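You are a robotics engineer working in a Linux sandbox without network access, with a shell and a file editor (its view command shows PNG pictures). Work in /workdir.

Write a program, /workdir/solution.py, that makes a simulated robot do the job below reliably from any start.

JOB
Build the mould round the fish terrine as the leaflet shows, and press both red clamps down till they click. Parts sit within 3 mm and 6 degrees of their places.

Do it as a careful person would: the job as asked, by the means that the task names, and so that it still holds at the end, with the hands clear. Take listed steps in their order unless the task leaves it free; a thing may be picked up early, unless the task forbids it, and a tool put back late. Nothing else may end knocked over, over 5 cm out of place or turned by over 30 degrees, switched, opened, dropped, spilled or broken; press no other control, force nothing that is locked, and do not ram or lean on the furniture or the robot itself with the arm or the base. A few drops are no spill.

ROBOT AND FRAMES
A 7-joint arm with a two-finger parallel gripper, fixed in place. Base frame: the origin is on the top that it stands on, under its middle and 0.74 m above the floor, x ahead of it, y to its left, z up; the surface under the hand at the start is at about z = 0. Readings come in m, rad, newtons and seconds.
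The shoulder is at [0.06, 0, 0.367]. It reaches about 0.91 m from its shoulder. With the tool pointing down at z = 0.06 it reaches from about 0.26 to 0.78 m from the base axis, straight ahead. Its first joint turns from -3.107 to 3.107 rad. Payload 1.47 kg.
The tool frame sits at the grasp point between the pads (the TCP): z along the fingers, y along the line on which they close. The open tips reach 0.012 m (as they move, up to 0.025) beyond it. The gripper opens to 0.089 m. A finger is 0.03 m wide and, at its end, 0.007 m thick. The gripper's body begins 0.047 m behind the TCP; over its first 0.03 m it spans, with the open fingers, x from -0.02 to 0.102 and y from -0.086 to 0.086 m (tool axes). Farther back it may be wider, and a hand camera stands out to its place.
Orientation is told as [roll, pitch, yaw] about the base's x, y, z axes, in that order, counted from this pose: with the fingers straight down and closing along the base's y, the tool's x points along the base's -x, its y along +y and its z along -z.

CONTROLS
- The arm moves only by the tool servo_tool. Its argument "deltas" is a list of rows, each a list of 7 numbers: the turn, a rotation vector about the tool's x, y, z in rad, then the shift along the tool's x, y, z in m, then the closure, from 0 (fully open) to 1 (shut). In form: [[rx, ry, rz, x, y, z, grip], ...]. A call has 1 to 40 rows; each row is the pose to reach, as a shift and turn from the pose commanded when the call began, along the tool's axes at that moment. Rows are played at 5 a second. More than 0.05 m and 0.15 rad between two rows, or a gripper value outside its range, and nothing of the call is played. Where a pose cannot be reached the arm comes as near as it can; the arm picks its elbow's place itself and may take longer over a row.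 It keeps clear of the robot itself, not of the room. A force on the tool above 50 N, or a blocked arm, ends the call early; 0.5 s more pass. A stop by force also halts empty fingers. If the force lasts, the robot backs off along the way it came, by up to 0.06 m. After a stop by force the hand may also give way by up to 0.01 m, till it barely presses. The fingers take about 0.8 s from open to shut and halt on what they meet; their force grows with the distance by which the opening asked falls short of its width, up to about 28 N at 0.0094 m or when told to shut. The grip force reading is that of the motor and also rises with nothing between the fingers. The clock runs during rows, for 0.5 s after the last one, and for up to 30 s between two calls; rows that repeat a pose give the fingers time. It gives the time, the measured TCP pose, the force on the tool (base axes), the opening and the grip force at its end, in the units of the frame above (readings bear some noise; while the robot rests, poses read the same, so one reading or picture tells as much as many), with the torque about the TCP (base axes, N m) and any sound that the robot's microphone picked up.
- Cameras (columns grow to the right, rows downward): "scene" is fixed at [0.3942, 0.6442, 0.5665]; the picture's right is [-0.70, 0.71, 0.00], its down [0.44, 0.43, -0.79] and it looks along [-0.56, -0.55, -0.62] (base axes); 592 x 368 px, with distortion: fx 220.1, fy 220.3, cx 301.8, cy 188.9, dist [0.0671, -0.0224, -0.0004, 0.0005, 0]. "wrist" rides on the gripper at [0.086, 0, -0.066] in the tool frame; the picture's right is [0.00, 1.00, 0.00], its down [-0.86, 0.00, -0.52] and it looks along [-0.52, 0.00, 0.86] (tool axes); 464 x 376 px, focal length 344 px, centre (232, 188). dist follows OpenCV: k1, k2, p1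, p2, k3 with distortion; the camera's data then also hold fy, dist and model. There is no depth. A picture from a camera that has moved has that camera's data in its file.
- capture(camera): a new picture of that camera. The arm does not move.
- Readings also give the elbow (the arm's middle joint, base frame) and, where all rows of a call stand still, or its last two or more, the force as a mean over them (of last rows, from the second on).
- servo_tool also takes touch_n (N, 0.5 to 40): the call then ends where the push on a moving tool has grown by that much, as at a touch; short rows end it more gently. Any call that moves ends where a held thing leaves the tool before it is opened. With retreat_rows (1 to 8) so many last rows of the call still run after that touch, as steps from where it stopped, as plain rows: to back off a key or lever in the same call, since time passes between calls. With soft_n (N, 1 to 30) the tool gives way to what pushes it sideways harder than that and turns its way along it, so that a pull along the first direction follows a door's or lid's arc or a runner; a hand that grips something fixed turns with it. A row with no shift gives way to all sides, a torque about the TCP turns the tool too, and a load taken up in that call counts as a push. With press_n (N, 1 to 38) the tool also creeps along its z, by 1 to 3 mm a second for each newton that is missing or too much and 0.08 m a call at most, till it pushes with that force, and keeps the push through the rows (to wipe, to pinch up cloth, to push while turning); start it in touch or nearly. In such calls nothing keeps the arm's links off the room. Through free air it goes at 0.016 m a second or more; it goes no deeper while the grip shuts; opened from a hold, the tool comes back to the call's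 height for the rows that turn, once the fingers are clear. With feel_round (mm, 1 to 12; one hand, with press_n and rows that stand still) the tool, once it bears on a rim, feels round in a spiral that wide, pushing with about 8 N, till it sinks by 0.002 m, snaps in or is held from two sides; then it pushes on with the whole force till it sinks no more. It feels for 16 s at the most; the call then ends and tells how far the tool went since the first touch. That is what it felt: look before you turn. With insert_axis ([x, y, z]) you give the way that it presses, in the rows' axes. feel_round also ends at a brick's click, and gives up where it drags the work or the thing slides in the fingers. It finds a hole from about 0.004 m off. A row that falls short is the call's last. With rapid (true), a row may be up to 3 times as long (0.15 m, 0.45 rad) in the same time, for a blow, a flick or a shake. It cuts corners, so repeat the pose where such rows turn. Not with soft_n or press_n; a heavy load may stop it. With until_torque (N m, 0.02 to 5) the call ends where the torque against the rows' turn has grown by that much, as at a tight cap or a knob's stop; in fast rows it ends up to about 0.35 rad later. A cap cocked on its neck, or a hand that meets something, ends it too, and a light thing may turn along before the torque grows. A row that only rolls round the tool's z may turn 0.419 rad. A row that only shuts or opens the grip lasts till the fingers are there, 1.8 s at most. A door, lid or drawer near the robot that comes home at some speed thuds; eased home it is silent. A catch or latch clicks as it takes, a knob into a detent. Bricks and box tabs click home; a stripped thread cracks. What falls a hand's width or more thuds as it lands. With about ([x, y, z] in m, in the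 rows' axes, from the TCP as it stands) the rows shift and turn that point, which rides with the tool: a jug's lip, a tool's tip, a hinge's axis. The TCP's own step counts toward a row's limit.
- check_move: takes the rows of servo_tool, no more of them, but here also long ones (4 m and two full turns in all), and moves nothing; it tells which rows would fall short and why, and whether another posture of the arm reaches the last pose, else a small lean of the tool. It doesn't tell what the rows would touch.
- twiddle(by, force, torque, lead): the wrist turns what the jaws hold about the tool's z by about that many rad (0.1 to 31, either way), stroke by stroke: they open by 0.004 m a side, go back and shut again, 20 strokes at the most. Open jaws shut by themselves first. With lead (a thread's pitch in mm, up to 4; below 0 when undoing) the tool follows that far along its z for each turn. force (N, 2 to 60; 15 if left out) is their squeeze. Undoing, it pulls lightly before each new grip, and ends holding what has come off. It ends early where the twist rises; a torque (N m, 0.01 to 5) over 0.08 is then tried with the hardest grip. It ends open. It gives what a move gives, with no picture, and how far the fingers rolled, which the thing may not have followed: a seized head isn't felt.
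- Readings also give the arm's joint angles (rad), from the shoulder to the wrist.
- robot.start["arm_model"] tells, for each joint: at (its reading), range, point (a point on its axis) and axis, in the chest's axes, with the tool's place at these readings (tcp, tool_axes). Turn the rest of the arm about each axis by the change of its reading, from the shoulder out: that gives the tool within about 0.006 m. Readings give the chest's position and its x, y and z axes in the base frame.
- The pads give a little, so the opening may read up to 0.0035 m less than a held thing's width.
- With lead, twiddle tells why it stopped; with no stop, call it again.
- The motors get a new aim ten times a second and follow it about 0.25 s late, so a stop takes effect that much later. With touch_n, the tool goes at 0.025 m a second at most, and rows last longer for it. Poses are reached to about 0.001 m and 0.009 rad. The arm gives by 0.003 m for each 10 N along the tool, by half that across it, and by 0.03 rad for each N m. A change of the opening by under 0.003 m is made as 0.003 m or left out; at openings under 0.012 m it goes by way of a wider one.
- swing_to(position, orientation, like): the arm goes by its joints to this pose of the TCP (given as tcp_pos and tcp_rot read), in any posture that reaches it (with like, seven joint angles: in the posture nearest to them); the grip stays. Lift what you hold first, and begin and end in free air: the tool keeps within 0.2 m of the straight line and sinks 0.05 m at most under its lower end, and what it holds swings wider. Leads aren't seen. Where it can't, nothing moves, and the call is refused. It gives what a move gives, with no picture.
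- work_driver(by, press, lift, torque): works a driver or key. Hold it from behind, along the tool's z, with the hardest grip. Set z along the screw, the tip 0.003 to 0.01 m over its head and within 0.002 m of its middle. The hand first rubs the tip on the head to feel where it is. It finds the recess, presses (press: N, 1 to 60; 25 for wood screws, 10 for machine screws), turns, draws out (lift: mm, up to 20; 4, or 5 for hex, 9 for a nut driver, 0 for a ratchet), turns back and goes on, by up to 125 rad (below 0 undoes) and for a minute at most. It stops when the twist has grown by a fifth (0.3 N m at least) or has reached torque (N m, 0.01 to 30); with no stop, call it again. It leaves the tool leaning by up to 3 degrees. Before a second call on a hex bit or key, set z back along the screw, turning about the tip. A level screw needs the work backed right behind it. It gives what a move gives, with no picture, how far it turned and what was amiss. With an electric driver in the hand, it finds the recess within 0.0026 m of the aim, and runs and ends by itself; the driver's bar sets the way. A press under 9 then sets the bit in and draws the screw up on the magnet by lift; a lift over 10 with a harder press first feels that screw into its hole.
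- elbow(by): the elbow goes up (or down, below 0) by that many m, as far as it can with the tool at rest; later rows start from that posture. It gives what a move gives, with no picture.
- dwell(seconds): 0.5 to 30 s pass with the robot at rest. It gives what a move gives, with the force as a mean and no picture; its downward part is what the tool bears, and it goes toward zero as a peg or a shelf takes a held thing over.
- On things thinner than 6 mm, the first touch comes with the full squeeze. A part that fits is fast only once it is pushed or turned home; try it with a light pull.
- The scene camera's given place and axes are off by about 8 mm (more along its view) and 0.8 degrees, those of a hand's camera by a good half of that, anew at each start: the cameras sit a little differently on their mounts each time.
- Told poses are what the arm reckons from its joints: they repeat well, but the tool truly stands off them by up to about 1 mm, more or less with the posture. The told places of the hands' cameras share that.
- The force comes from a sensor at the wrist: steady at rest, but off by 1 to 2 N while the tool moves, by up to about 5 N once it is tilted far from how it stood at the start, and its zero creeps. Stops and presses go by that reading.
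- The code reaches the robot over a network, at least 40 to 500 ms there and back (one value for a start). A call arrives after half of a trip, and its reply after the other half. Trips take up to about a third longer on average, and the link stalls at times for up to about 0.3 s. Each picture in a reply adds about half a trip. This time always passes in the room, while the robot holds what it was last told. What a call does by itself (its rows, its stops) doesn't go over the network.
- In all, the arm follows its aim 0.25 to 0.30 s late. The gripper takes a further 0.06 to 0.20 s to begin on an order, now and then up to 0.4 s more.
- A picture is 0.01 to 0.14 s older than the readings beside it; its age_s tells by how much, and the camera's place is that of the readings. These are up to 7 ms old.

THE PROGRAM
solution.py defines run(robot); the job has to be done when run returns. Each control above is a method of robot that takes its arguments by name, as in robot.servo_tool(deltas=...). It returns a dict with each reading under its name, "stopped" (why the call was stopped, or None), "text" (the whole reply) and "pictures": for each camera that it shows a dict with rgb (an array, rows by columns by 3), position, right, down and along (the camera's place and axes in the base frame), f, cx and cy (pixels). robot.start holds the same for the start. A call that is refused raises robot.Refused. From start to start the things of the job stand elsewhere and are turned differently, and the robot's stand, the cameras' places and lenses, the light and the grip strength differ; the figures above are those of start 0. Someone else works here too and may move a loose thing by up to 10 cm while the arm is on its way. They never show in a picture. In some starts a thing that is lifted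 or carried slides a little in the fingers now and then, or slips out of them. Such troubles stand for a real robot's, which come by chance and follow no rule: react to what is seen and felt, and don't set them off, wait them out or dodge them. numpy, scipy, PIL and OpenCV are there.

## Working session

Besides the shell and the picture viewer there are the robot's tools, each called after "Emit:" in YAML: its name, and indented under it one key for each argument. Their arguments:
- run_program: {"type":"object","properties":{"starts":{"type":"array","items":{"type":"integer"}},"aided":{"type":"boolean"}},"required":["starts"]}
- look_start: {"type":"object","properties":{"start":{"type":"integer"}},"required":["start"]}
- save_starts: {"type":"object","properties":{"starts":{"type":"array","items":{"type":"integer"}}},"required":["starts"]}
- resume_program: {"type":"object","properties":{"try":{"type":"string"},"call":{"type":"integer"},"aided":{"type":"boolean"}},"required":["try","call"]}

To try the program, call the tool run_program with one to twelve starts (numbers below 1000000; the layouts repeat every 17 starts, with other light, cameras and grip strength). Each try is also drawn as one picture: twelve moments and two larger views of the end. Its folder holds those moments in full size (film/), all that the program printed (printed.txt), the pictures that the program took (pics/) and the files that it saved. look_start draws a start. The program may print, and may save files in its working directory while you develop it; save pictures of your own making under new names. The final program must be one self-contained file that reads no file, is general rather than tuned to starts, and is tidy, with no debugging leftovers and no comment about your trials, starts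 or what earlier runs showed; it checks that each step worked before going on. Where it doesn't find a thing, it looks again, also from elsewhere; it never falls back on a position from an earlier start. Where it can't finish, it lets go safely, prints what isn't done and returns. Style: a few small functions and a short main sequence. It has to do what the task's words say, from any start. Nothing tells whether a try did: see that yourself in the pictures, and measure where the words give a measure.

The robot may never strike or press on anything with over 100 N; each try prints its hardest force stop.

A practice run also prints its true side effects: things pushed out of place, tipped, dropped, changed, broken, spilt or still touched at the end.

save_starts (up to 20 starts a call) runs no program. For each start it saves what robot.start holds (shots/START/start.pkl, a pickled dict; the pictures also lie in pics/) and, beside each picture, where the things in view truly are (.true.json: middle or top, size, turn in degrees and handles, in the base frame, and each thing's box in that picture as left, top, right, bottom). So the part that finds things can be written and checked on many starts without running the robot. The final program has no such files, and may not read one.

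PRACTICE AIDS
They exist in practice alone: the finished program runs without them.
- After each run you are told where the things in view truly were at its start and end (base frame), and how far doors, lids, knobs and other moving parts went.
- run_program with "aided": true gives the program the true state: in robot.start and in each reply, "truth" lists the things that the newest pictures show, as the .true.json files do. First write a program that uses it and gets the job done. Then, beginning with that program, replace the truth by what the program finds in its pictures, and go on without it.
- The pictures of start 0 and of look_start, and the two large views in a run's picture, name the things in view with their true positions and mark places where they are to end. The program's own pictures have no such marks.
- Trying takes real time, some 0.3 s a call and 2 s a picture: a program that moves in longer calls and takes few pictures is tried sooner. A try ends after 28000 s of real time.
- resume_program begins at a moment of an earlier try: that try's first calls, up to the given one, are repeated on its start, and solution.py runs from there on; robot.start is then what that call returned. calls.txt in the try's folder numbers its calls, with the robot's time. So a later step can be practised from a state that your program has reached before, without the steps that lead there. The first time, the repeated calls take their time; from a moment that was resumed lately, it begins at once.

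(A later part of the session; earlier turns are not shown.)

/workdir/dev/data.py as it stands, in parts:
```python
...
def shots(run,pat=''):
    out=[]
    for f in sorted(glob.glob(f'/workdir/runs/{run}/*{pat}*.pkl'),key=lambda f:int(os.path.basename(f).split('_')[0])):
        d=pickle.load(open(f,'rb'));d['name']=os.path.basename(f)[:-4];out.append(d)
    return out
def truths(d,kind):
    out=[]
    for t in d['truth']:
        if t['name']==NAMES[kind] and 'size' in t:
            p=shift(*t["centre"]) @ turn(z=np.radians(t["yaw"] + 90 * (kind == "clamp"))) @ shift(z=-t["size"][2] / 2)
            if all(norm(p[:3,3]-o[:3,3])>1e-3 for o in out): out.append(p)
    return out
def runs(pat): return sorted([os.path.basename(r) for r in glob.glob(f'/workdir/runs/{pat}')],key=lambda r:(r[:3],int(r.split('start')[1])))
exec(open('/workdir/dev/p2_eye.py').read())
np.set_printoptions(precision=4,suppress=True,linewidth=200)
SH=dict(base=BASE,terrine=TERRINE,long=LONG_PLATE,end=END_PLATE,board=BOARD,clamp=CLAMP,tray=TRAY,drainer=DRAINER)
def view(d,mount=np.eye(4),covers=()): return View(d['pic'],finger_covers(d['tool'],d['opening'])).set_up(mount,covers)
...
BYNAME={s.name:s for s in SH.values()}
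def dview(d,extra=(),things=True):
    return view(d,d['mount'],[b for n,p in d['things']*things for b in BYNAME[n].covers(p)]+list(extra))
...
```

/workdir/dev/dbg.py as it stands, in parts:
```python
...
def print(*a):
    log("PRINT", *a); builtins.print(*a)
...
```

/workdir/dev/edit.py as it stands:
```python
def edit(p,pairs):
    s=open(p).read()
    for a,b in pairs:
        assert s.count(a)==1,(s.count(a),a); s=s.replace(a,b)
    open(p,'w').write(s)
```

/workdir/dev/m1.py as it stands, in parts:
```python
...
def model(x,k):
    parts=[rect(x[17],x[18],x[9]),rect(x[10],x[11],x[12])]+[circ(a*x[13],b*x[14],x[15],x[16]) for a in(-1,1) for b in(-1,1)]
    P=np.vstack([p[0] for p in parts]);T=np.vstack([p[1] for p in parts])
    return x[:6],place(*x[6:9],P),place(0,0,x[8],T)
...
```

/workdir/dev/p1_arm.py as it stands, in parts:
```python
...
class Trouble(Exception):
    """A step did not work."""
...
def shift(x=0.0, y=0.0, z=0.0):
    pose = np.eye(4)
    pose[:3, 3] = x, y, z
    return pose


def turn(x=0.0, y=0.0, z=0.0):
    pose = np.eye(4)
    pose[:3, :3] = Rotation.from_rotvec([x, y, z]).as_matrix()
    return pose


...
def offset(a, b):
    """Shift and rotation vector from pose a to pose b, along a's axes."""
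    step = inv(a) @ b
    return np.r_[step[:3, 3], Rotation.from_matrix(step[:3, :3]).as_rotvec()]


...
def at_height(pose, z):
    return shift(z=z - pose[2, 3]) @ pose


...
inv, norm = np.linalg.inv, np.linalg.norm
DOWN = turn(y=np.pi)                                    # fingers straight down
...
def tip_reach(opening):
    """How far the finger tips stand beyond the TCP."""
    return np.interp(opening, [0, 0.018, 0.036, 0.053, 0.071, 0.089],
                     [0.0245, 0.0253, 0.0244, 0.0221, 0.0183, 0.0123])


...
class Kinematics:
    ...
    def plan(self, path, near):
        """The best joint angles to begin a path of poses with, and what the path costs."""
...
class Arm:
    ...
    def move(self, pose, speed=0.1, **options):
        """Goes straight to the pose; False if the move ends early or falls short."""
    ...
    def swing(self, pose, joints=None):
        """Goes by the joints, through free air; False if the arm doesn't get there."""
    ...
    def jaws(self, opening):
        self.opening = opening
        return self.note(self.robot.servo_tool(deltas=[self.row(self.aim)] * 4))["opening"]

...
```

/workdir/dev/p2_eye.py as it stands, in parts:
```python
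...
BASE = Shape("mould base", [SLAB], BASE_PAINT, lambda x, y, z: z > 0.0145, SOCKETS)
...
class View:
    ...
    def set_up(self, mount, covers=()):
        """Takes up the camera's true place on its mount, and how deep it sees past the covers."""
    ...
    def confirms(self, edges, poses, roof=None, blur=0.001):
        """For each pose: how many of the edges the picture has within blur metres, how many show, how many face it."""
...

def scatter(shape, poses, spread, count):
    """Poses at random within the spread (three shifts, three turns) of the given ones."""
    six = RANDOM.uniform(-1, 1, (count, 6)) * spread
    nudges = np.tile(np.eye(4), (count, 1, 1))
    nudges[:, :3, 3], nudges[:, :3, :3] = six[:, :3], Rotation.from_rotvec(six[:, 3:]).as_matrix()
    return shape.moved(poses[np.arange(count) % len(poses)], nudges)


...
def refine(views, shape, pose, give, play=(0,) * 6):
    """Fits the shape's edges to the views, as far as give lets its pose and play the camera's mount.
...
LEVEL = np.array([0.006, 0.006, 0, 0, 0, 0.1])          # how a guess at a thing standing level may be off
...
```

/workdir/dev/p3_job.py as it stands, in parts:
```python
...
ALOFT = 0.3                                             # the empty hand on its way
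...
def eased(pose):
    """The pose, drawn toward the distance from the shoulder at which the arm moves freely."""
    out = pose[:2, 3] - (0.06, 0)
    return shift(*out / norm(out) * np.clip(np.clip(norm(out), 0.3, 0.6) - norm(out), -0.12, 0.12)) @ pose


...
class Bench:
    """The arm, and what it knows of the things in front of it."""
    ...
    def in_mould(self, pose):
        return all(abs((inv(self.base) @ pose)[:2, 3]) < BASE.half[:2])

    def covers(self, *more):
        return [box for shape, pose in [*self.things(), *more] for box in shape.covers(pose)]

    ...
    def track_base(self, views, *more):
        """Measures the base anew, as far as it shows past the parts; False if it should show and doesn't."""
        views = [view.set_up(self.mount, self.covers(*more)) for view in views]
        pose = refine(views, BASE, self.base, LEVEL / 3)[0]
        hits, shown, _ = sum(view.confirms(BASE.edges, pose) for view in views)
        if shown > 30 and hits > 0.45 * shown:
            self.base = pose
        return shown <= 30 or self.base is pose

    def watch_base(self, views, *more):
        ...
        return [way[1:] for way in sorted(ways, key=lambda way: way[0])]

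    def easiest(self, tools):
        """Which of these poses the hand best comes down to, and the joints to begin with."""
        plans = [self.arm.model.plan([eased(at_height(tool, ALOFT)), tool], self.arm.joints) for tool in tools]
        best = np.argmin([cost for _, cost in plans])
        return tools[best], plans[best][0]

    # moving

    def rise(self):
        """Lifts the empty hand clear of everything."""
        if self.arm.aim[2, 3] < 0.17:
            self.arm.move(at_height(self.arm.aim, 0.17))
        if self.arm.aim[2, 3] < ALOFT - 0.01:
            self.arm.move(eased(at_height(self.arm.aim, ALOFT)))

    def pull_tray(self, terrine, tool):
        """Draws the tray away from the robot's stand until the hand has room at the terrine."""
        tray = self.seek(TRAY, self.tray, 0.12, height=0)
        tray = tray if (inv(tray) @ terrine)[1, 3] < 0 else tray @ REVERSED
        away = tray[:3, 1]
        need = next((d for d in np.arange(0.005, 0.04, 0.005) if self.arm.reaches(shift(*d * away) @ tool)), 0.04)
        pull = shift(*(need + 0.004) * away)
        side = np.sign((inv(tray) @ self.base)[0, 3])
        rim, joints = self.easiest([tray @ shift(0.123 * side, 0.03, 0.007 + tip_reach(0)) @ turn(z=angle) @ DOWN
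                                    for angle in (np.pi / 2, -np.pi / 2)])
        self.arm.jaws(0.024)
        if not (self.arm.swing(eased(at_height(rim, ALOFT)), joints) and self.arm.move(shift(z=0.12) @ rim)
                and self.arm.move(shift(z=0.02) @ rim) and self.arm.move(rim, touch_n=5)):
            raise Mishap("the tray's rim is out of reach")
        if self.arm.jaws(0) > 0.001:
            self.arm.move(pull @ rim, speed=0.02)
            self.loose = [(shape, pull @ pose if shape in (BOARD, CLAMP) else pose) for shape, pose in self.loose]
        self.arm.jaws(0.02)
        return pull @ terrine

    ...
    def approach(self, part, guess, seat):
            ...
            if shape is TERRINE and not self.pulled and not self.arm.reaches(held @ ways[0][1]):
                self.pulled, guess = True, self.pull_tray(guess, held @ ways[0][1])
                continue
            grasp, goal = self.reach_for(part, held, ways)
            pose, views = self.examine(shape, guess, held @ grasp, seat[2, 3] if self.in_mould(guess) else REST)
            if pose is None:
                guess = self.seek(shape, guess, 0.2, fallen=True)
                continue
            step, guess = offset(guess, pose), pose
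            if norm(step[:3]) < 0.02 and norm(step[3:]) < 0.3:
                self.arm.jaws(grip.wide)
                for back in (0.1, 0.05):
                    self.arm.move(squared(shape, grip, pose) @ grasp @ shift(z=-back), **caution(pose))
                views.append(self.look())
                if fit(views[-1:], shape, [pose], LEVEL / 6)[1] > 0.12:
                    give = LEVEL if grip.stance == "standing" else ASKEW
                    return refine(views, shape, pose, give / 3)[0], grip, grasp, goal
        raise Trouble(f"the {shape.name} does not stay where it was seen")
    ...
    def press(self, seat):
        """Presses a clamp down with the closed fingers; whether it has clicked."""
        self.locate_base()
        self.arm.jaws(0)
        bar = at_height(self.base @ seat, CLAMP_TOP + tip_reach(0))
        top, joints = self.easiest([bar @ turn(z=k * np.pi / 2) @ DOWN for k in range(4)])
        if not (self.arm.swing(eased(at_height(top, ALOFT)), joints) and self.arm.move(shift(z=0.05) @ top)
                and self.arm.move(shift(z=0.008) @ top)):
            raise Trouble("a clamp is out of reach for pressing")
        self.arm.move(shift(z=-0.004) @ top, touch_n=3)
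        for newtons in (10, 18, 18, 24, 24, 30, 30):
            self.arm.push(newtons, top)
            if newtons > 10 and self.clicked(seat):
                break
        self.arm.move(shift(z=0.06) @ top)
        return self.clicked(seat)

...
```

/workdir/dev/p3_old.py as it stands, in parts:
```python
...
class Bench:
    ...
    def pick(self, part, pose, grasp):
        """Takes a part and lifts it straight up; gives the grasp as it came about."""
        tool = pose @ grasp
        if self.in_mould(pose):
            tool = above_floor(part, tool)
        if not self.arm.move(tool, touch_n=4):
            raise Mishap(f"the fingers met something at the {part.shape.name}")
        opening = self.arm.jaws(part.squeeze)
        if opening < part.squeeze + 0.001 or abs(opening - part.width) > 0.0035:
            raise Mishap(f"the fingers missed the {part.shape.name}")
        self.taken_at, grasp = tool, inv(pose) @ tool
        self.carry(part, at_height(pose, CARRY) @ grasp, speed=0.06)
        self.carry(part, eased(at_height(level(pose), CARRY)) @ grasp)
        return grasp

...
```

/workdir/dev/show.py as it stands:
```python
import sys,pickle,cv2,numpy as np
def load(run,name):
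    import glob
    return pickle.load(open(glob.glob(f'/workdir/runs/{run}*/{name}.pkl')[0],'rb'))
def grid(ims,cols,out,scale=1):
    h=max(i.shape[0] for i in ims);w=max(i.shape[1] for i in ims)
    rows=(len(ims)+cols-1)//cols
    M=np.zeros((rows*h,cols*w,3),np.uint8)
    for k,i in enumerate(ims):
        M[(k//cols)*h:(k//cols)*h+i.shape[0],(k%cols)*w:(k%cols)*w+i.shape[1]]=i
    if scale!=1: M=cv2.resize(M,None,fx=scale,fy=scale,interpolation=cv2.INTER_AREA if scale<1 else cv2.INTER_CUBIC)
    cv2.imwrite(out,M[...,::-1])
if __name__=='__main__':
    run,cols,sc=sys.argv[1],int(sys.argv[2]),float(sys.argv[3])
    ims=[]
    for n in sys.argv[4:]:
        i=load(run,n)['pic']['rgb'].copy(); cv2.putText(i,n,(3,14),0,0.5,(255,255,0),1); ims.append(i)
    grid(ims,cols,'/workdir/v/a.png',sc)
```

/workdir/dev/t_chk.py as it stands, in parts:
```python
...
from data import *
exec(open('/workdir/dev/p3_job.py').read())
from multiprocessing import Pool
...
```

```bash
cd /workdir; PYTHONPATH=dev python - <<'EOF'
from edit import edit
edit('dev/p2_eye.py',[
('''def scatter(shape, poses, spread, count):''','''def agreement(views, shape, poses):
    """For each pose: the share of the edges in sight that the views confirm, and how many are in sight."""
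    hits, shown, _ = sum(view.confirms(shape.edges, poses) for view in views)
    return hits / np.maximum(shown, 30), shown


def scatter(shape, poses, spread, count):'''),
])
edit('dev/p3_job.py',[
('''        """Measures the base anew, as far as it shows past the parts; False if it should show and doesn't."""
        views = [view.set_up(self.mount, self.covers(*more)) for view in views]
        pose = refine(views, BASE, self.base, LEVEL / 3)[0]
        hits, shown, _ = sum(view.confirms(BASE.edges, pose) for view in views)
        if shown > 30 and hits > 0.45 * shown:
            self.base = pose
        return shown <= 30 or self.base is pose
''','''        """Measures the base anew, which also takes out the error of the arm's posture; False if it has gone."""
        views = [view.set_up(self.mount, self.covers(*more)) for view in views]
        if agreement(views, BASE, self.base)[1] <= 30:
            return True
        nearby = scatter(BASE, self.base[None], (0.008, 0.008, 0, 0, 0, 0.02), 1000)
        poses = np.array([refine(views, BASE, guess, LEVEL / 3)[0]
                          for guess in (self.base, nearby[agreement(views, BASE, nearby)[0].argmax()])])
        shares = agreement(views, BASE, poses)[0] - (0, 0.08)
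        if shares.max() > 0.48:
            self.base = poses[shares.argmax()]
        return shares.max() > 0.48
'''),
('''    def easiest(self, tools):
        """Which of these poses the hand best comes down to, and the joints to begin with."""
        plans = [self.arm.model.plan([eased(at_height(tool, ALOFT)), tool], self.arm.joints) for tool in tools]
        best = np.argmin([cost for _, cost in plans])
        return tools[best], plans[best][0]

    # moving
''','''    # moving

    def hover(self, tools, height):
        """Brings the hand to a height over whichever of these poses is easiest for the arm, and gives that pose."""
        plans = [(*self.arm.model.plan([eased(at_height(tool, ALOFT)), tool], self.arm.joints), tool) for tool in tools]
        plans += [(self.arm.joints, cost + 100, tool) for _, cost, tool in plans]
        for joints, _, tool in sorted(plans, key=lambda plan: plan[1]):
            if self.arm.swing(eased(at_height(tool, ALOFT)), joints) and self.arm.move(shift(z=height) @ tool):
                return tool
            self.rise()
        raise Trouble("a place is out of reach")
'''),
('''        rim, joints = self.easiest([tray @ shift(0.123 * side, 0.03, 0.007 + tip_reach(0)) @ turn(z=angle) @ DOWN
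                                    for angle in (np.pi / 2, -np.pi / 2)])
        self.arm.jaws(0.024)
        if not (self.arm.swing(eased(at_height(rim, ALOFT)), joints) and self.arm.move(shift(z=0.12) @ rim)
                and self.arm.move(shift(z=0.02) @ rim) and self.arm.move(rim, touch_n=5)):
''','''        self.arm.jaws(0.024)
        rim = self.hover([tray @ shift(0.123 * side, 0.03, 0.007 + tip_reach(0)) @ turn(z=angle) @ DOWN
                          for angle in (np.pi / 2, -np.pi / 2)], 0.12)
        if not (self.arm.move(shift(z=0.02) @ rim) and self.arm.move(rim, touch_n=5)):
'''),
('''        top, joints = self.easiest([bar @ turn(z=k * np.pi / 2) @ DOWN for k in range(4)])
        if not (self.arm.swing(eased(at_height(top, ALOFT)), joints) and self.arm.move(shift(z=0.05) @ top)
                and self.arm.move(shift(z=0.008) @ top)):
            raise Trouble("a clamp is out of reach for pressing")
''','''        top = self.hover([bar @ turn(z=k * np.pi / 2) @ DOWN for k in range(4)], 0.05)
        self.arm.move(shift(z=0.008) @ top)
'''),
('''            step, guess = offset(guess, pose), pose
''','''            if self.in_mould(pose):
                self.track_base(views, (shape, pose))
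            step, guess = offset(guess, pose), pose
'''),
])
EOF
cat > dev/t_base2.py <<'EOF'
import sys; sys.path.insert(0,'/workdir/dev')
from data import *
exec(open('/workdir/dev/p3_job.py').read())
from multiprocessing import Pool
import time
def job(r):
    rng=np.random.default_rng(1); out=[]
    S=shots(r); groups=[]
    for i,d in enumerate(S):
        kind=d['name'].split('_')[1]
        if d['name'].endswith('put') and d['opening']<0.06 and d['tool'][2,3]<0.26:
            t=truths(d,kind)
            if t: groups.append(('put '+kind,[d],[(SH[kind],min(t,key=lambda p:norm(p[:2,3]-d['tool'][:2,3])+abs(p[2,3]-d['tool'][2,3]+.06)))]))
    groups.append(('round',S[-6:],[]))
    for tag,ds,extra in groups:
        vs=[view(d) for d in ds]; base=ds[0]['base']
        for k in range(3):
            a,dist=rng.uniform(0,6.28),[0,0.005,rng.uniform(0.02,0.1)][k]
            B=Bench.__new__(Bench); B.mount=ds[0]['mount']; B.built=[]; B.loose=[(BYNAME[n],p) for n,p in ds[0]['things']]
            B.base=b=shift(dist*np.cos(a),dist*np.sin(a))@base
            t=time.process_time(); ok=B.track_base(vs,*extra); t=time.process_time()-t
            if k==0: ref=B.base
            out.append((r,ds[0]['name'],tag,k,ok,B.base is b,1e3*norm((B.base-(ref if k else base))[:2,3]),t))
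    return out
if __name__=='__main__':
    R=[x for o in Pool(6).map(job,runs('041_*')+runs('044_*')) for x in o]
    for tag in sorted({x[2] for x in R}):
        for k in range(3):
            A=np.array([x[4:] for x in R if x[2]==tag and x[3]==k],float); seen=(A[:,0]>0)&(A[:,1]==0)
            print(tag,k,len(A),'alarm',int((A[:,0]==0).sum()),'blind',int((A[:,0]*A[:,1]).sum()),'tracked',seen.sum(),np.percentile(A[seen,2],(50,90,100)).round(1) if seen.any() else '',A[:,3].max().round(2))
    print([(x[0],x[1],round(x[6],1)) for x in R if x[3]==0 and (x[6]>2 or not x[4])])
EOF
OMP_NUM_THREADS=1 python dev/t_base2.py
```

```text
put board 0 59 alarm 0 blind 2 tracked 57 [0.3 4.3 5.3] 0.06
put board 1 59 alarm 0 blind 2 tracked 57 [0.  0.1 0.3] 0.06
put board 2 59 alarm 13 blind 45 tracked 1 [29.1 29.1 29.1] 0.06
put clamp 0 110 alarm 0 blind 24 tracked 86 [0.3 0.7 1.4] 0.07
put clamp 1 110 alarm 0 blind 21 tracked 89 [0.  0.1 5. ] 0.06
put clamp 2 110 alarm 37 blind 73 tracked 0  0.06
put end 0 99 alarm 0 blind 4 tracked 95 [0.3 0.7 1.1] 0.06
put end 1 99 alarm 0 blind 5 tracked 94 [0.  0.1 2.9] 0.07
put end 2 99 alarm 52 blind 47 tracked 0  0.06
put long 0 103 alarm 0 blind 0 tracked 103 [0.2 0.5 1.2] 0.06
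put long 1 103 alarm 0 blind 0 tracked 103 [0.  0.1 0.5] 0.07
put long 2 103 alarm 79 blind 22 tracked 2 [100. 100. 100.] 0.07
put terrine 0 65 alarm 1 blind 42 tracked 22 [0.5 4.9 5.8] 0.07
put terrine 1 65 alarm 0 blind 41 tracked 24 [0.1 0.3 0.5] 0.06
put terrine 2 65 alarm 6 blind 58 tracked 1 [59.6 59.6 59.6] 0.06
round 0 24 alarm 0 blind 0 tracked 24 [0.1 0.2 0.2] 0.33
round 1 24 alarm 0 blind 0 tracked 24 [0.1 0.1 0.1] 0.33
round 2 24 alarm 24 blind 0 tracked 0  0.34
[('041_start55', '48_terrine_put', np.float64(3.0)), ('044_start66', '27_terrine_put', np.float64(5.1)), ('044_start66', '43_terrine_put', np.float64(5.8)), ('044_start66', '59_terrine_put', np.float64(5.2)), ('044_start66', '60_terrine_put', np.float64(0.0)), ('044_start66', '129_board_put', np.float64(4.5)), ('044_start66', '145_board_put', np.float64(5.3)), ('044_start66', '161_board_put', np.float64(5.3)), ('044_start66', '162_board_put', np.float64(4.3)), ('044_start66', '163_board_put', np.float64(4.5)), ('044_start66', '164_board_put', np.float64(4.3)), ('044_start66', '165_board_put', np.float64(4.3)), ('044_start66', '166_board_put', np.float64(4.6)), ('044_start81', '45_terrine_put', np.float64(2.2))]
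```

```bash
cd /workdir; cat > /tmp/t.py <<'EOF'
import sys; sys.path.insert(0,'/workdir/dev')
from data import *
import collections
for r in runs('041_*')+runs('044_*'):
    out=[];last=None
    for f in sorted(glob.glob(f'/workdir/runs/{r}/*_put.pkl'),key=lambda f:int(os.path.basename(f).split('_')[0])):
        d=pickle.load(open(f,'rb')); n,kind,_=os.path.basename(f).split('_'); n=int(n)
        if d['opening']>0.06 or d['tool'][2,3]>0.26 or kind not in('clamp','terrine','end'): continue
        t=truths(d,kind)
        if not t: continue
        p=min(t,key=lambda p:norm(p[:2,3]-d['tool'][:2,3])+abs(p[2,3]-d['tool'][2,3]+.06))
        s=agreement([dview(d,SH[kind].covers(p))],BASE,d['base'])[1]
        if last!=n-1: out.append([kind[0]+'%.1f'%d['tool'][2,0]])
        out[-1].append(int(s)); last=n
    print(r[4:],' '.join(o[0]+':'+','.join(map(str,o[1:])) for o in out if max(o[1:])<=36))
EOF
OMP_NUM_THREADS=1 python /tmp/t.py
```

```text
start51 e-0.3:10,12
start52 t-0.0:17,12
start53 
start54 t-0.3:28,1
start55 
start56 t-0.3:3,19 c-0.3:7,13
start57 t-0.3:2,12
start58 
start59 
start60 t-0.1:11,2
start61 t-0.3:5,14,10
start62 
start66 t-0.1:6,4 t-0.1:6,5 t-0.2:6,3 t-0.2:5,3 t-0.2:7,6 e-0.3:12,15 c-0.2:18,25,24,26,27,21,25 c-0.2:17,26,27,27 c-0.1:16,25
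start70 
start75 
start76 
start77 t-0.1:1,2
start78 t-0.3:16,20
start79 
start80 
start81 c-0.1:12,27
start82 t-0.3:1,5
start83 c-0.1:17,29,28,29,28 c-0.1:17,26
start84 t-0.3:1,13
```

```bash
cd /workdir && cat dev/p1_arm.py
```

```text
"""Builds the terrine mould: terrine, long plates, end plates, pressing board, clamps."""
from dataclasses import dataclass, replace
from itertools import product

import cv2
import numpy as np
from scipy.spatial.transform import Rotation


class Trouble(Exception):
    """A step did not work."""


# ---------------------------------------------------------------- poses (4 x 4)

def shift(x=0.0, y=0.0, z=0.0):
    pose = np.eye(4)
    pose[:3, 3] = x, y, z
    return pose


def turn(x=0.0, y=0.0, z=0.0):
    pose = np.eye(4)
    pose[:3, :3] = Rotation.from_rotvec([x, y, z]).as_matrix()
    return pose


def nudge(six):
    return shift(*six[:3]) @ turn(*six[3:])


def offset(a, b):
    """Shift and rotation vector from pose a to pose b, along a's axes."""
    step = inv(a) @ b
    return np.r_[step[:3, 3], Rotation.from_matrix(step[:3, :3]).as_rotvec()]


def apply(pose, points):
    return points @ np.swapaxes(pose[..., :3, :3], -1, -2) + pose[..., None, :3, 3]


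def at_height(pose, z):
    return shift(z=z - pose[2, 3]) @ pose


def heading(pose):
    return np.arctan2(pose[1, 0], pose[0, 0])


inv, norm = np.linalg.inv, np.linalg.norm
DOWN = turn(y=np.pi)                                    # fingers straight down
FULL_OPENING = 0.089


def tip_reach(opening):
    """How far the finger tips stand beyond the TCP."""
    return np.interp(opening, [0, 0.018, 0.036, 0.053, 0.071, 0.089],
                     [0.0245, 0.0253, 0.0244, 0.0221, 0.0183, 0.0123])


# ---------------------------------------------------------------- the arm

class Kinematics:
    """The arm's model, to choose postures clear of the joints' ends with the elbow up."""

    def __init__(self, start):
        model, chest = start["arm_model"], np.array(start["chest position"])
        self.at, self.range = np.array(model["at"]), np.array(model["range"])
        self.axes = model["axis"] / norm(model["axis"], axis=1, keepdims=True)
        self.points = np.vstack([model["point"], model["tcp"]]) + chest
        self.tool = np.array(model["tool_axes"]).T
        self.shoulder = self.points[0]

    def forward(self, q):
        """Joint points (the TCP last), joint axes and tool axes for rows of joint angles."""
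        rot = np.tile(np.eye(3), (len(q), 1, 1))
        points, axes = [np.tile(self.shoulder, (len(q), 1))], []
        for j, axis in enumerate(self.axes):
            axes.append(rot @ axis)
            rot = rot @ Rotation.from_rotvec(np.outer(q[:, j] - self.at[j], axis)).as_matrix()
            points.append(points[-1] + rot @ (self.points[j + 1] - self.points[j]))
        return np.stack(points, 1), np.stack(axes, 1), rot @ self.tool

    def follow(self, q, pose, rounds):
        """Moves rows of joint angles to the pose by least joint motion; also gives their miss."""
        for _ in range(rounds):
            points, axes, rot = self.forward(q)
            twist = Rotation.from_matrix(pose[:3, :3] @ rot.transpose(0, 2, 1)).as_rotvec()
            miss = np.c_[pose[:3, 3] - points[:, 7], 0.3 * twist]
            jac = np.concatenate([np.cross(axes, points[:, 7:] - points[:, :7]), 0.3 * axes], 2)
            gram = jac.transpose(0, 2, 1) @ jac + 2e-5 * np.eye(6)
            step = (jac @ np.linalg.solve(gram, miss[..., None]))[..., 0]
            q = q + step / np.maximum(1, 2 * abs(step).max(1, keepdims=True))
        return q, norm(miss, axis=1)

    def strain(self, q):
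        """Grows as joints near their ends and as the elbow stands out behind or sideways."""
        room = np.minimum(q - self.range[:, 0], self.range[:, 1] - q)
        room[:, 3] = np.minimum(2.5 * room[:, 3], q[:, 3] - 0.45)
        points = self.forward(q)[0] - self.shoulder
        ahead = points[:, 7, :2] / norm(points[:, 7, :2], axis=1, keepdims=True)
        elbow = points[:, 3, :2]
        astray = norm(elbow - ahead * np.maximum(0, (elbow * ahead).sum(1))[:, None], axis=1)
        return ((np.maximum(0, 0.5 - room) / 0.35) ** 4).sum(1) + (astray / 0.12) ** 4 + astray

    def plan(self, path, near):
        """The best joint angles to begin a path of poses with, and what the path costs."""
        bearing = np.arctan2(*(path[-1][:2, 3] - self.shoulder[:2])[::-1])
        q = np.array([[bearing - a, 0.2, a, 2.2, b, c, d] for a, (b, c), d in product(
            (0, -0.4, 0.4, -0.9, 0.9), ((0, 0.7), (-1.2, 0.3), (1.2, 0.3), (-1.2, -0.2), (1.2, -0.2)),
            (-2, 0, 2))])
        q, worst = self.follow(q, path[-1], 20)
        q[:, 6] = (q[:, 6] + np.pi) % (2 * np.pi) - np.pi
        cost, travel = self.strain(q), 0
        for a, b in zip(path[::-1], path[-2::-1]):
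            for part in (0.25, 0.5, 0.75, 1):
                before, (q, miss) = q, self.follow(q, a @ nudge(part * offset(a, b)), 5)
                cost, worst = np.maximum(cost, self.strain(q)), np.maximum(worst, miss)
                travel = travel + abs(q - before).max(1)
        cost += 1e3 * (worst > 0.001) + 0.3 * travel + 0.1 * abs(q[:, 4]) + 0.02 * abs(q - near).sum(1)
        return q[cost.argmin()], cost.min()


class Arm:
    """Moves the tool and keeps track of the pose last commanded."""

    def __init__(self, robot):
        self.robot, self.model = robot, Kinematics(robot.start)
        self.opening = FULL_OPENING
        self.clicks = []                                # the tool's poses at which a click was heard
        self.note(robot.start)
        self.aim = self.pose

    def note(self, reply):
        self.reply = reply
        rot = np.eye(4)
        rot[:3, :3] = Rotation.from_euler("xyz", reply["tcp_rot"]).as_matrix()
        self.pose = shift(*reply["tcp_pos"]) @ rot @ DOWN
        self.joints = np.array(reply["joint angles"])
        if "snap" in str(reply.get("heard")):
            self.clicks.append(self.pose)
        return reply

    def row(self, pose):
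        six = offset(self.aim, pose)
        return [*map(float, six[3:]), *map(float, six[:3]), float(1 - self.opening / FULL_OPENING)]

    def move(self, pose, speed=0.1, **options):
        """Goes straight to the pose; False if the move ends early or falls short."""
        six = offset(self.aim, pose)
        count = int(np.clip(5 * max(norm(six[:3]) / speed, norm(six[3:]) / 0.4) + 1, 1, 38))
        rows = [self.row(self.aim @ nudge(six * k / count)) for k in range(1, count + 1)]
        stopped = self.note(self.robot.servo_tool(deltas=rows + rows[-1:], **options))["stopped"]
        arrived = not stopped and norm((self.pose - pose)[:3, 3]) < 0.008
        self.aim = pose if arrived and "press_n" not in options else self.pose
        return arrived

    def swing(self, pose, joints=None):
        """Goes by the joints, through free air; False if the arm doesn't get there."""
        if joints is None:
            joints = self.model.plan([pose], self.joints)[0]
        angles = Rotation.from_matrix((pose @ DOWN)[:3, :3]).as_euler("xyz")
        try:
            reply = self.robot.swing_to(position=pose[:3, 3].tolist(), orientation=angles.tolist(),
                                        like=joints.tolist())
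        except self.robot.Refused:
            return False
        stopped = self.note(reply)["stopped"]
        self.aim = self.pose if stopped else pose
        return not stopped

    def reaches(self, pose):
        """Whether the robot's own body leaves room for the hand at this pose."""
        text = self.robot.check_move(deltas=[self.row(pose)])["text"]
        return "fall short" not in text or "another posture" in text

    def jaws(self, opening):
        self.opening = opening
        return self.note(self.robot.servo_tool(deltas=[self.row(self.aim)] * 4))["opening"]

    def push(self, newtons, over):
        """Presses along the tool, steering back over a place, since the arm gives sideways under load."""
        drift = (self.pose - over)[:2, 3]
        rows = [self.row(shift(*-min(1, k / 4) * drift) @ self.aim) for k in range(1, 11)]
        self.note(self.robot.servo_tool(deltas=rows, press_n=newtons))
        self.aim = self.pose
```

```bash
cd /workdir && cat dev/p2_eye.py
```

```text
# ---------------------------------------------------------------- what things look like

# Hue (OpenCV's 0 to 180), its tolerance, and the ranges of saturation and value.
COLOURS = dict(green=(46, 20, (30, 255), (35, 255)), wood=(16, 7, (55, 255), (45, 255)),
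               red=(0, 7, (85, 255), (40, 255)), blue=(107, 10, (65, 255), (35, 255)),
               black=(0, 90, (0, 110), (0, 115)), steel=(0, 90, (0, 62), (45, 255)))
AXES = np.eye(3)


def box_edges(middle, size, radius=0.0):
    """Rows of (point, direction, normal, normal, radius) along the rounded edges of a box."""
    half, rows = np.array(size) / 2 - radius, []
    for along, s, t in product(range(3), (-1, 1), (-1, 1)):
        a, b = s * AXES[(along + 1) % 3], t * AXES[(along + 2) % 3]
        count = round(1.4 * np.sqrt(half[along] / 0.0005))
        rows += [np.r_[middle + (a + b + AXES[along] * ((2 * k + 1) / count - 1)) * half,
                       AXES[along], a, b, radius] for k in range(count)]
    return rows


def ring_edges(middle, radius, count=12):
    """The same rows round the top rim of an upright cylinder."""
    outward = [np.array([np.cos(a), np.sin(a), 0]) for a in np.arange(count) * 2 * np.pi / count]
    return [np.r_[middle + radius * out, np.cross(AXES[2], out), AXES[2], out, 0] for out in outward]


def spaced(half, count=1):
    """Even steps from -half to half, the middle one first."""
    return sorted(np.linspace(-half, half, 2 * count + 1), key=abs)


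def spots(colour, xs, ys, zs):
    return [(colour, point) for point in product(xs, ys, zs)]


def table_round(length, width):
    return (spots("blue", spaced(0.45 * length, 2), (-width / 2 - 0.011, width / 2 + 0.011), [0.012])
            + spots("blue", (-length / 2 - 0.011, length / 2 + 0.011), spaced(0.4 * width), [0.012]))


class Shape:
    """A thing as boxes, edges and coloured spots: x along it, z up, the origin under its middle."""

    def __init__(self, name, boxes, paint, sharp=lambda x, y, z: True, rings=(), sure=0.25, roof=None):
        self.name, self.boxes = name, boxes
        self.sure = sure                                # a rating that other things don't reach by chance
        self.roof = roof                                # the corner of a level face that hides what is under it
        self.edges = np.array([row for box in boxes for row in box_edges(*box) if sharp(*abs(row[:3]))]
                              + [row for ring in rings for row in ring_edges(*ring)])
        self.colours = np.array([list(COLOURS).index(colour) for colour, _ in paint])
        self.spots = np.array([point for _, point in paint], float)
        self.half = np.max([np.add(np.abs(box[0]), np.divide(box[1], 2)) for box in boxes], axis=0)
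        self.head, self.middle = shift(z=self.edges[:, 2].max() - 0.007), shift(z=self.half[2] / 2)

    def moved(self, poses, nudges):
        """The poses after shifts and turns about a point just under the thing's top."""
        return poses @ self.head @ nudges @ inv(self.head)

    def covers(self, pose):
        return [(pose @ shift(*box[0]), np.array(box[1])) for box in self.boxes]


def plate(name, length, colour, slot_x, mouth_z, sure):
    ear = length / 2 - slot_x - 0.0027
    pieces = (0, 2 * slot_x - 0.0054), ((length - ear) / 2, ear), ((ear - length) / 2, ear)
    return Shape(name, [((x, 0, 0.033), (size, 0.004, 0.066)) for x, size in pieces],
                 spots(colour, spaced(0.4 * length, 2), [0], (0.042, 0.022, 0.06)),
                 lambda x, y, z: abs(x - slot_x) > 0.003 or abs(z - mouth_z) < 0.032, sure=sure)


def rack(name, length, width):
    return Shape(name, [((0, 0, 0.006), (length, width, 0.012), 0.0015)],
                 spots("steel", spaced(0.44 * length), (-0.44 * width, 0.44 * width), [0.004])
                 + table_round(length, width),
                 lambda x, y, z: z > 0.01 and (x < 0.43 * length or y < 0.43 * width))


SLAB, PLINTH = ((0, 0, 0.008), (0.219, 0.129, 0.0156), 0.001), ((0, 0, 0.0215), (0.1608, 0.0553, 0.01), 0.0005)
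SOCKETS = [(socket, 0.0085) for socket in product((-0.05, 0.05), (-0.052, 0.052), [0.032])]
BASE_PAINT = spots("steel", spaced(0.1, 2), spaced(0.055), [0.016]) + table_round(0.22, 0.13)
BARE_BASE = Shape("mould base", [SLAB, PLINTH], BASE_PAINT, lambda x, y, z: z > 0.0255 or 0.0145 < z < 0.015, SOCKETS)
BASE = Shape("mould base", [SLAB], BASE_PAINT, lambda x, y, z: z > 0.0145, SOCKETS)
TRAY, DRAINER = rack("tray", 0.25, 0.27), rack("drainer", 0.25, 0.23)
TERRINE = Shape("terrine", [((0, 0, 0.025), (0.157, 0.0526, 0.05), 0.0045), ((0, 0, 0.025), (0.157, 0.047, 0.0446))],
                spots("green", spaced(0.07, 3), spaced(0.018), [0.05]),
                lambda x, y, z: z > 0.0454 and (x > 0.078 or x < 0.073 and y < 0.023))
LONG_PLATE = plate("long plate", 0.194, "steel", 0.084, 0.066, sure=0.47)
END_PLATE = plate("end plate", 0.092, "black", 0.031, 0, sure=0.38)
BOARD = Shape("pressing board", [((0, 0, 0.005), (0.16, 0.055, 0.01), 0.001),
                                 ((0, 0, 0.023), (0.024, 0.024, 0.026), 0.012)],
              spots("wood", spaced(0.072, 3), (-0.02, 0.02), [0.01]), lambda x, y, z: z < 0.01)
CLAMP = Shape("clamp", [((0, 0, 0.086), (0.1215, 0.0136, 0.014), 0.0022)]
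              + [((x, 0, 0.04), (0.006, 0.006, 0.079), 0.0029) for x in (-0.052, 0.052)],
              spots("red", spaced(0.054, 4), [0], [0.088]),
              lambda x, y, z: not 0.062 < z < 0.08, roof=(0.062, 0.008, 0.08))


def finger_covers(tool, opening):
    """Boxes round the two fingers."""
    tip = tip_reach(opening)
    steps = (0.032, 0.009, tip + 0.001), (0.036, 0.02, tip - 0.022), (0.04, 0.043, tip - 0.036)
    return [(tool @ shift(0, sign * (opening + thick) / 2, (end - 0.03) / 2), np.array([wide, thick, end + 0.03]))
            for wide, thick, end in steps for sign in (-1, 1)]


# ---------------------------------------------------------------- finding things in pictures

RANDOM = np.random.default_rng(0)


class View:
    """A picture of the hand camera, with its colours and its distances to edges by direction."""

    def __init__(self, picture, fingers):
        self.fingers, self.told = fingers, shift(*picture["position"])
        self.told[:3, :3] = Rotation.from_matrix(
            np.column_stack([picture["right"], picture["down"], picture["along"]])).as_matrix()
        self.focus, self.middle = picture["f"], np.array([picture["cx"], picture["cy"]]) - 0.5
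        self.rgb = picture["rgb"].astype(np.float32)
        smooth = cv2.GaussianBlur(picture["rgb"], (0, 0), 0.9)
        h, s, v = cv2.split(cv2.cvtColor(smooth, cv2.COLOR_RGB2HSV).astype(int))
        self.colours = np.array([(abs((h - hue + 90) % 180 - 90) <= width) & (s >= s0) & (s <= s1)
                                 & (v >= v0) & (v <= v1) for hue, width, (s0, s1), (v0, v1) in COLOURS.values()])
        dx, dy = (cv2.Sobel(smooth, cv2.CV_32F, *d) for d in ((1, 0), (0, 1)))
        across = 0.5 * np.arctan2((2 * dx * dy).sum(2), (dx * dx - dy * dy).sum(2))
        edges = cv2.Canny(smooth, 18, 36, L2gradient=True) > 0
        self.distance = np.array([cv2.distanceTransform(
            np.uint8(~(edges & (abs(np.cos(across - a)) < 0.3))), cv2.DIST_L2, 3) for a in np.arange(12) * np.pi / 12])

    def set_up(self, mount, covers=()):
        """Takes up the camera's true place on its mount, and how deep it sees past the covers."""
        self.camera = self.told @ mount
        height, width = self.rgb.shape[:2]
        rays = np.array([*(np.mgrid[0.5:height:2, 0.5:width:2][::-1] - self.middle[:, None, None]) / self.focus])
        rays = np.float32([*rays, np.ones_like(rays[0])])
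        depth = np.full(rays.shape[1:], 9.0)
        for pose, size in [*self.fingers, *covers]:
            local = inv(pose) @ self.camera
            faces = (np.outer((-0.5, 0.5), size) - local[:3, 3])[..., None, None]
            ends = faces / (np.tensordot(local[:3, :3], rays, 1) + 1e-9)
            enter, leave = ends.min(0).max(0), ends.max(0).min(0)
            depth = np.where((enter > 0) & (enter < leave), np.minimum(depth, enter - 0.002), depth)
        self.depth = cv2.resize(cv2.erode(depth, np.ones((3, 3))), (width, height), interpolation=cv2.INTER_NEAREST)
        self.depth[:3] = self.depth[-3:] = self.depth[:, :3] = self.depth[:, -3:] = 0
        return self

    def pixels(self, points):
        return points[..., :2] / np.maximum(points[..., 2:], 0.01) * self.focus + self.middle

    def sees(self, points):
        """The nearest row and column of points in the camera's frame, and whether they show."""
        pixels = self.pixels(points)
        u, v = (np.clip(pixels[..., k] + 0.5, 0, self.depth.shape[1 - k] - 1).astype(int) for k in (0, 1))
        return v, u, (points[..., 2] > 0.01) & (points[..., 2] < self.depth[v, u])

    def outline(self, edges, poses, roof=None):
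        """Edges at these poses: points in the camera's frame, directions in the picture, which face it."""
        local = (inv(self.camera) @ poses).astype(np.float32)
        point, along, a, b, radius = np.split(edges.astype(np.float32), (3, 6, 9, 12), 1)
        sight = -local[..., None, :3, 3] @ local[..., :3, :3] - point
        front_a, front_b = (np.einsum("...k,...k", sight, normal)[..., None] for normal in (a, b))
        bulge = (a * abs(front_b) + b * abs(front_a)) / (np.hypot(front_a, front_b) + 1e-9)
        facing = (front_a * front_b < 0) | ((front_a > 0) & (radius < 0.0015))
        if roof:
            way = (roof[2] - point[:, 2:]) / np.maximum(sight[..., 2:], 1e-6)
            facing &= (way < 0) | (abs(point + way * sight)[..., :2] > roof[:2]).any(-1, keepdims=True)
        point, along = apply(local, point + radius * bulge), along @ np.swapaxes(local[..., :3, :3], -1, -2)
        return point, along[..., :2] * point[..., 2:] - point[..., :2] * along[..., 2:], facing[..., 0]

    def confirms(self, edges, poses, roof=None, blur=0.001):
        """For each pose: how many of the edges the picture has within blur metres, how many show, how many face it."""
        points, along, facing = self.outline(edges, poses, roof)
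        v, u, shows = self.sees(points)
        direction = np.rint(np.arctan2(along[..., 1], along[..., 0]) * 12 / np.pi).astype(int) % 12
        reach = 1.5 + blur * self.focus / np.maximum(points[..., 2], 0.1)
        hits = np.maximum(0, 1 - self.distance[direction, v, u] / reach)
        return np.array([hits * (facing & shows), facing & shows, facing]).sum(-1)

    def match(self, shape, pose, reach):
        """The shape's edges that show, where the picture has each, its normal and its contrast."""
        points, along, shows = self.outline(shape.edges, pose, shape.roof)
        shows &= self.sees(points)[2]
        at, along = self.pixels(points[shows]), along[shows] / norm(along[shows], axis=1, keepdims=True)
        normal, steps = along[:, ::-1] * (1, -1), np.arange(-reach - 1, reach + 1.1, 0.25)
        if not len(at):
            return shape.edges[shows], at, normal, at[:, 0]
        line = at[:, None] + steps[:, None] * normal[:, None]
        profile = sum(cv2.remap(self.rgb, np.float32(line + k * along[:, None]), None, cv2.INTER_CUBIC,
                                borderMode=cv2.BORDER_REPLICATE) for k in (-2, -1, 0, 1, 2)) / 5
        slope, steps = norm(profile[:, 6:] - profile[:, :-6], axis=2), steps[4:-4]
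        left, mid, right = slope[:, :-2], slope[:, 1:-1], slope[:, 2:]
        peaks = np.sqrt(mid) * (mid > left) * (mid >= right)
        best = np.arange(len(at)), (peaks * np.exp(-0.5 * (steps / reach) ** 2)).argmax(1)
        fine = 0.125 * (left - right)[best] / np.minimum((left - 2 * mid + right)[best], -1e-6)
        found = at + (steps[best[1]] + fine.clip(-0.25, 0.25))[:, None] * normal
        return shape.edges[shows], found, normal, peaks[best] ** 2


def rate(views, shape, poses, blur):
    """How well each pose fits the views (0 to 1), with edges up to blur metres off; what is hidden counts a little."""
    edges = shape.edges[np.linspace(0, len(shape.edges) - 1, int(np.clip(0.4 / blur, 50, 150))).astype(int)]
    hits, shown, facing = sum(view.confirms(edges, poses, shape.roof, blur) for view in views)
    painted = spot_count = 0
    for view in views:
        v, u, shows = view.sees(apply(inv(view.camera) @ poses, shape.spots))
        painted = painted + (view.colours[shape.colours, v, u] & shows).sum(1)
        spot_count = spot_count + np.where(shows, 1, 0.1).sum(1)
    return hits / (0.85 * shown + 0.15 * facing) * np.minimum(1, 1.25 * painted / spot_count) ** 2


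def agreement(views, shape, poses):
    """For each pose: the share of the edges in sight that the views confirm, and how many are in sight."""
    hits, shown, _ = sum(view.confirms(shape.edges, poses) for view in views)
    return hits / np.maximum(shown, 30), shown


def scatter(shape, poses, spread, count):
    """Poses at random within the spread (three shifts, three turns) of the given ones."""
    six = RANDOM.uniform(-1, 1, (count, 6)) * spread
    nudges = np.tile(np.eye(4), (count, 1, 1))
    nudges[:, :3, 3], nudges[:, :3, :3] = six[:, :3], Rotation.from_rotvec(six[:, 3:]).as_matrix()
    return shape.moved(poses[np.arange(count) % len(poses)], nudges)


def guesses(views, shape, near, radius, attitudes):
    """Poses in these attitudes round a place, wherever the pictures show the shape's colours."""
    steps = np.arange(-radius, radius, 0.008)
    places = np.array([shift(*near[:2, 3] + (x, y)) for x in steps for y in steps if np.hypot(x, y) < radius])
    found = []
    for angle, attitude in product(np.arange(18) * np.pi / 18, attitudes):
        poses, painted, seen = places @ turn(z=angle) @ attitude, 0, 0
        for view in views:
            v, u, shows = view.sees(apply(inv(view.camera) @ poses, shape.spots[::2]))
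            painted, seen = painted + (view.colours[shape.colours[::2], v, u] & shows).sum(1), seen + shows.sum(1)
        found.append(poses[painted > 0.5 * seen + 1])
    return np.concatenate(found)


def search(views, shape, poses, spread):
    """Narrows many poses down to the few that fit the views best."""
    for scale, keep in ((1, 200), (0.6, 60), (0.35, 20), (0.2, 8), (0.1, 3)):
        ratings = np.concatenate([rate(views, shape, poses[k:k + 1000], 0.008 * scale)
                                  for k in range(0, len(poses), 1000)])
        order = np.argsort(-ratings)
        cells = np.unique(np.rint(poses[order, :3, 3] / (0.008 * scale)), axis=0, return_index=True)[1]
        best = poses[order[np.sort(cells)[:keep]]]
        poses = np.concatenate([best, scatter(shape, best, spread * scale, 800 + 10 * len(best))])
    return best


def refine(views, shape, pose, give, play=(0,) * 6):
    """Fits the shape's edges to the views, as far as give lets its pose and play the camera's mount.

    Gives the pose and the change of the mount.
    """
    give = np.r_[give, play]
    x, free = np.zeros(12), np.flatnonzero(give)

    def seen_as(view, y):
        return view.camera @ inv(view.camera @ nudge(y[6:])) @ shape.moved(pose, nudge(y[:6]))

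    def misses(y, found):
        return np.concatenate([((view.pixels(view.outline(edges, seen_as(view, y))[0]) - at) * normal).sum(1)
                               for view, (edges, at, normal, _) in zip(views, found)])

    for reach in (6, 4, 3, 2, 2):
        found = [view.match(shape, seen_as(view, x), reach) for view in views]
        contrast, miss = np.concatenate([f[3] for f in found]), misses(x, found)
        slopes = np.array([(misses(x + 5e-4 * np.eye(12)[k], found) - miss) / 5e-4 * give[k] for k in free]).T
        for _ in range(4):
            weight = (contrast > 8) * np.minimum(1, contrast / 40) / (1 + (4 * miss / reach) ** 2) / 2
            step = -np.linalg.solve(slopes.T * weight @ slopes + np.eye(len(free)),
                                    slopes.T @ (weight * miss) + x[free] / give[free])
            x[free] += step * give[free]
            miss = miss + slopes @ step
    return shape.moved(pose, nudge(x[:6])), nudge(x[6:])


def fit(views, shape, poses, give):
    """The best of these poses once refined, and its rating."""
    poses = np.array([refine(views, shape, pose, give)[0] for pose in poses])
    ratings = rate(views, shape, poses, 0.001)
    return poses[ratings.argmax()], ratings.max()


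LEVEL = np.array([0.006, 0.006, 0, 0, 0, 0.1])          # how a guess at a thing standing level may be off
ASKEW = np.array([0.006, 0.006, 0.012, 0.12, 0.12, 0.1])
FALLEN = np.array([0.008, 0.012, 0.008, 0.3, 0.12, 0.15])


def tumbled(shape):
    """Attitudes in which a thing may lie after a fall: flat, leaning, or standing on something."""
    upright = shape.half[2] / 2
    lying = (1.57, 0.008), (1.57, 0.022), (1.57, 0.088), (1.15, 0.025), (1.15, 0.04), (0.6, upright + 0.005)
    return ([shift(z=z) @ turn(x=sign * roll) @ inv(shape.middle) for roll, z in lying for sign in (1, -1)]
            + [shift(z=z) for z in (0.002, 0.014, 0.026, 0.08)])


def find(views, shape, *searches):
    """The best pose from searches (poses, spread, rating needed), or None; a later one must fit clearly better."""
    best, bar = None, 0
    for poses, spread, needed in searches:
        if len(poses) and bar < 0.85:
            pose, rating = fit(views, shape, search(views, shape, np.array(poses), spread), spread)
            if rating > max(needed, bar):
                best, bar = pose, 1.15 * rating + 0.02
    return best
```

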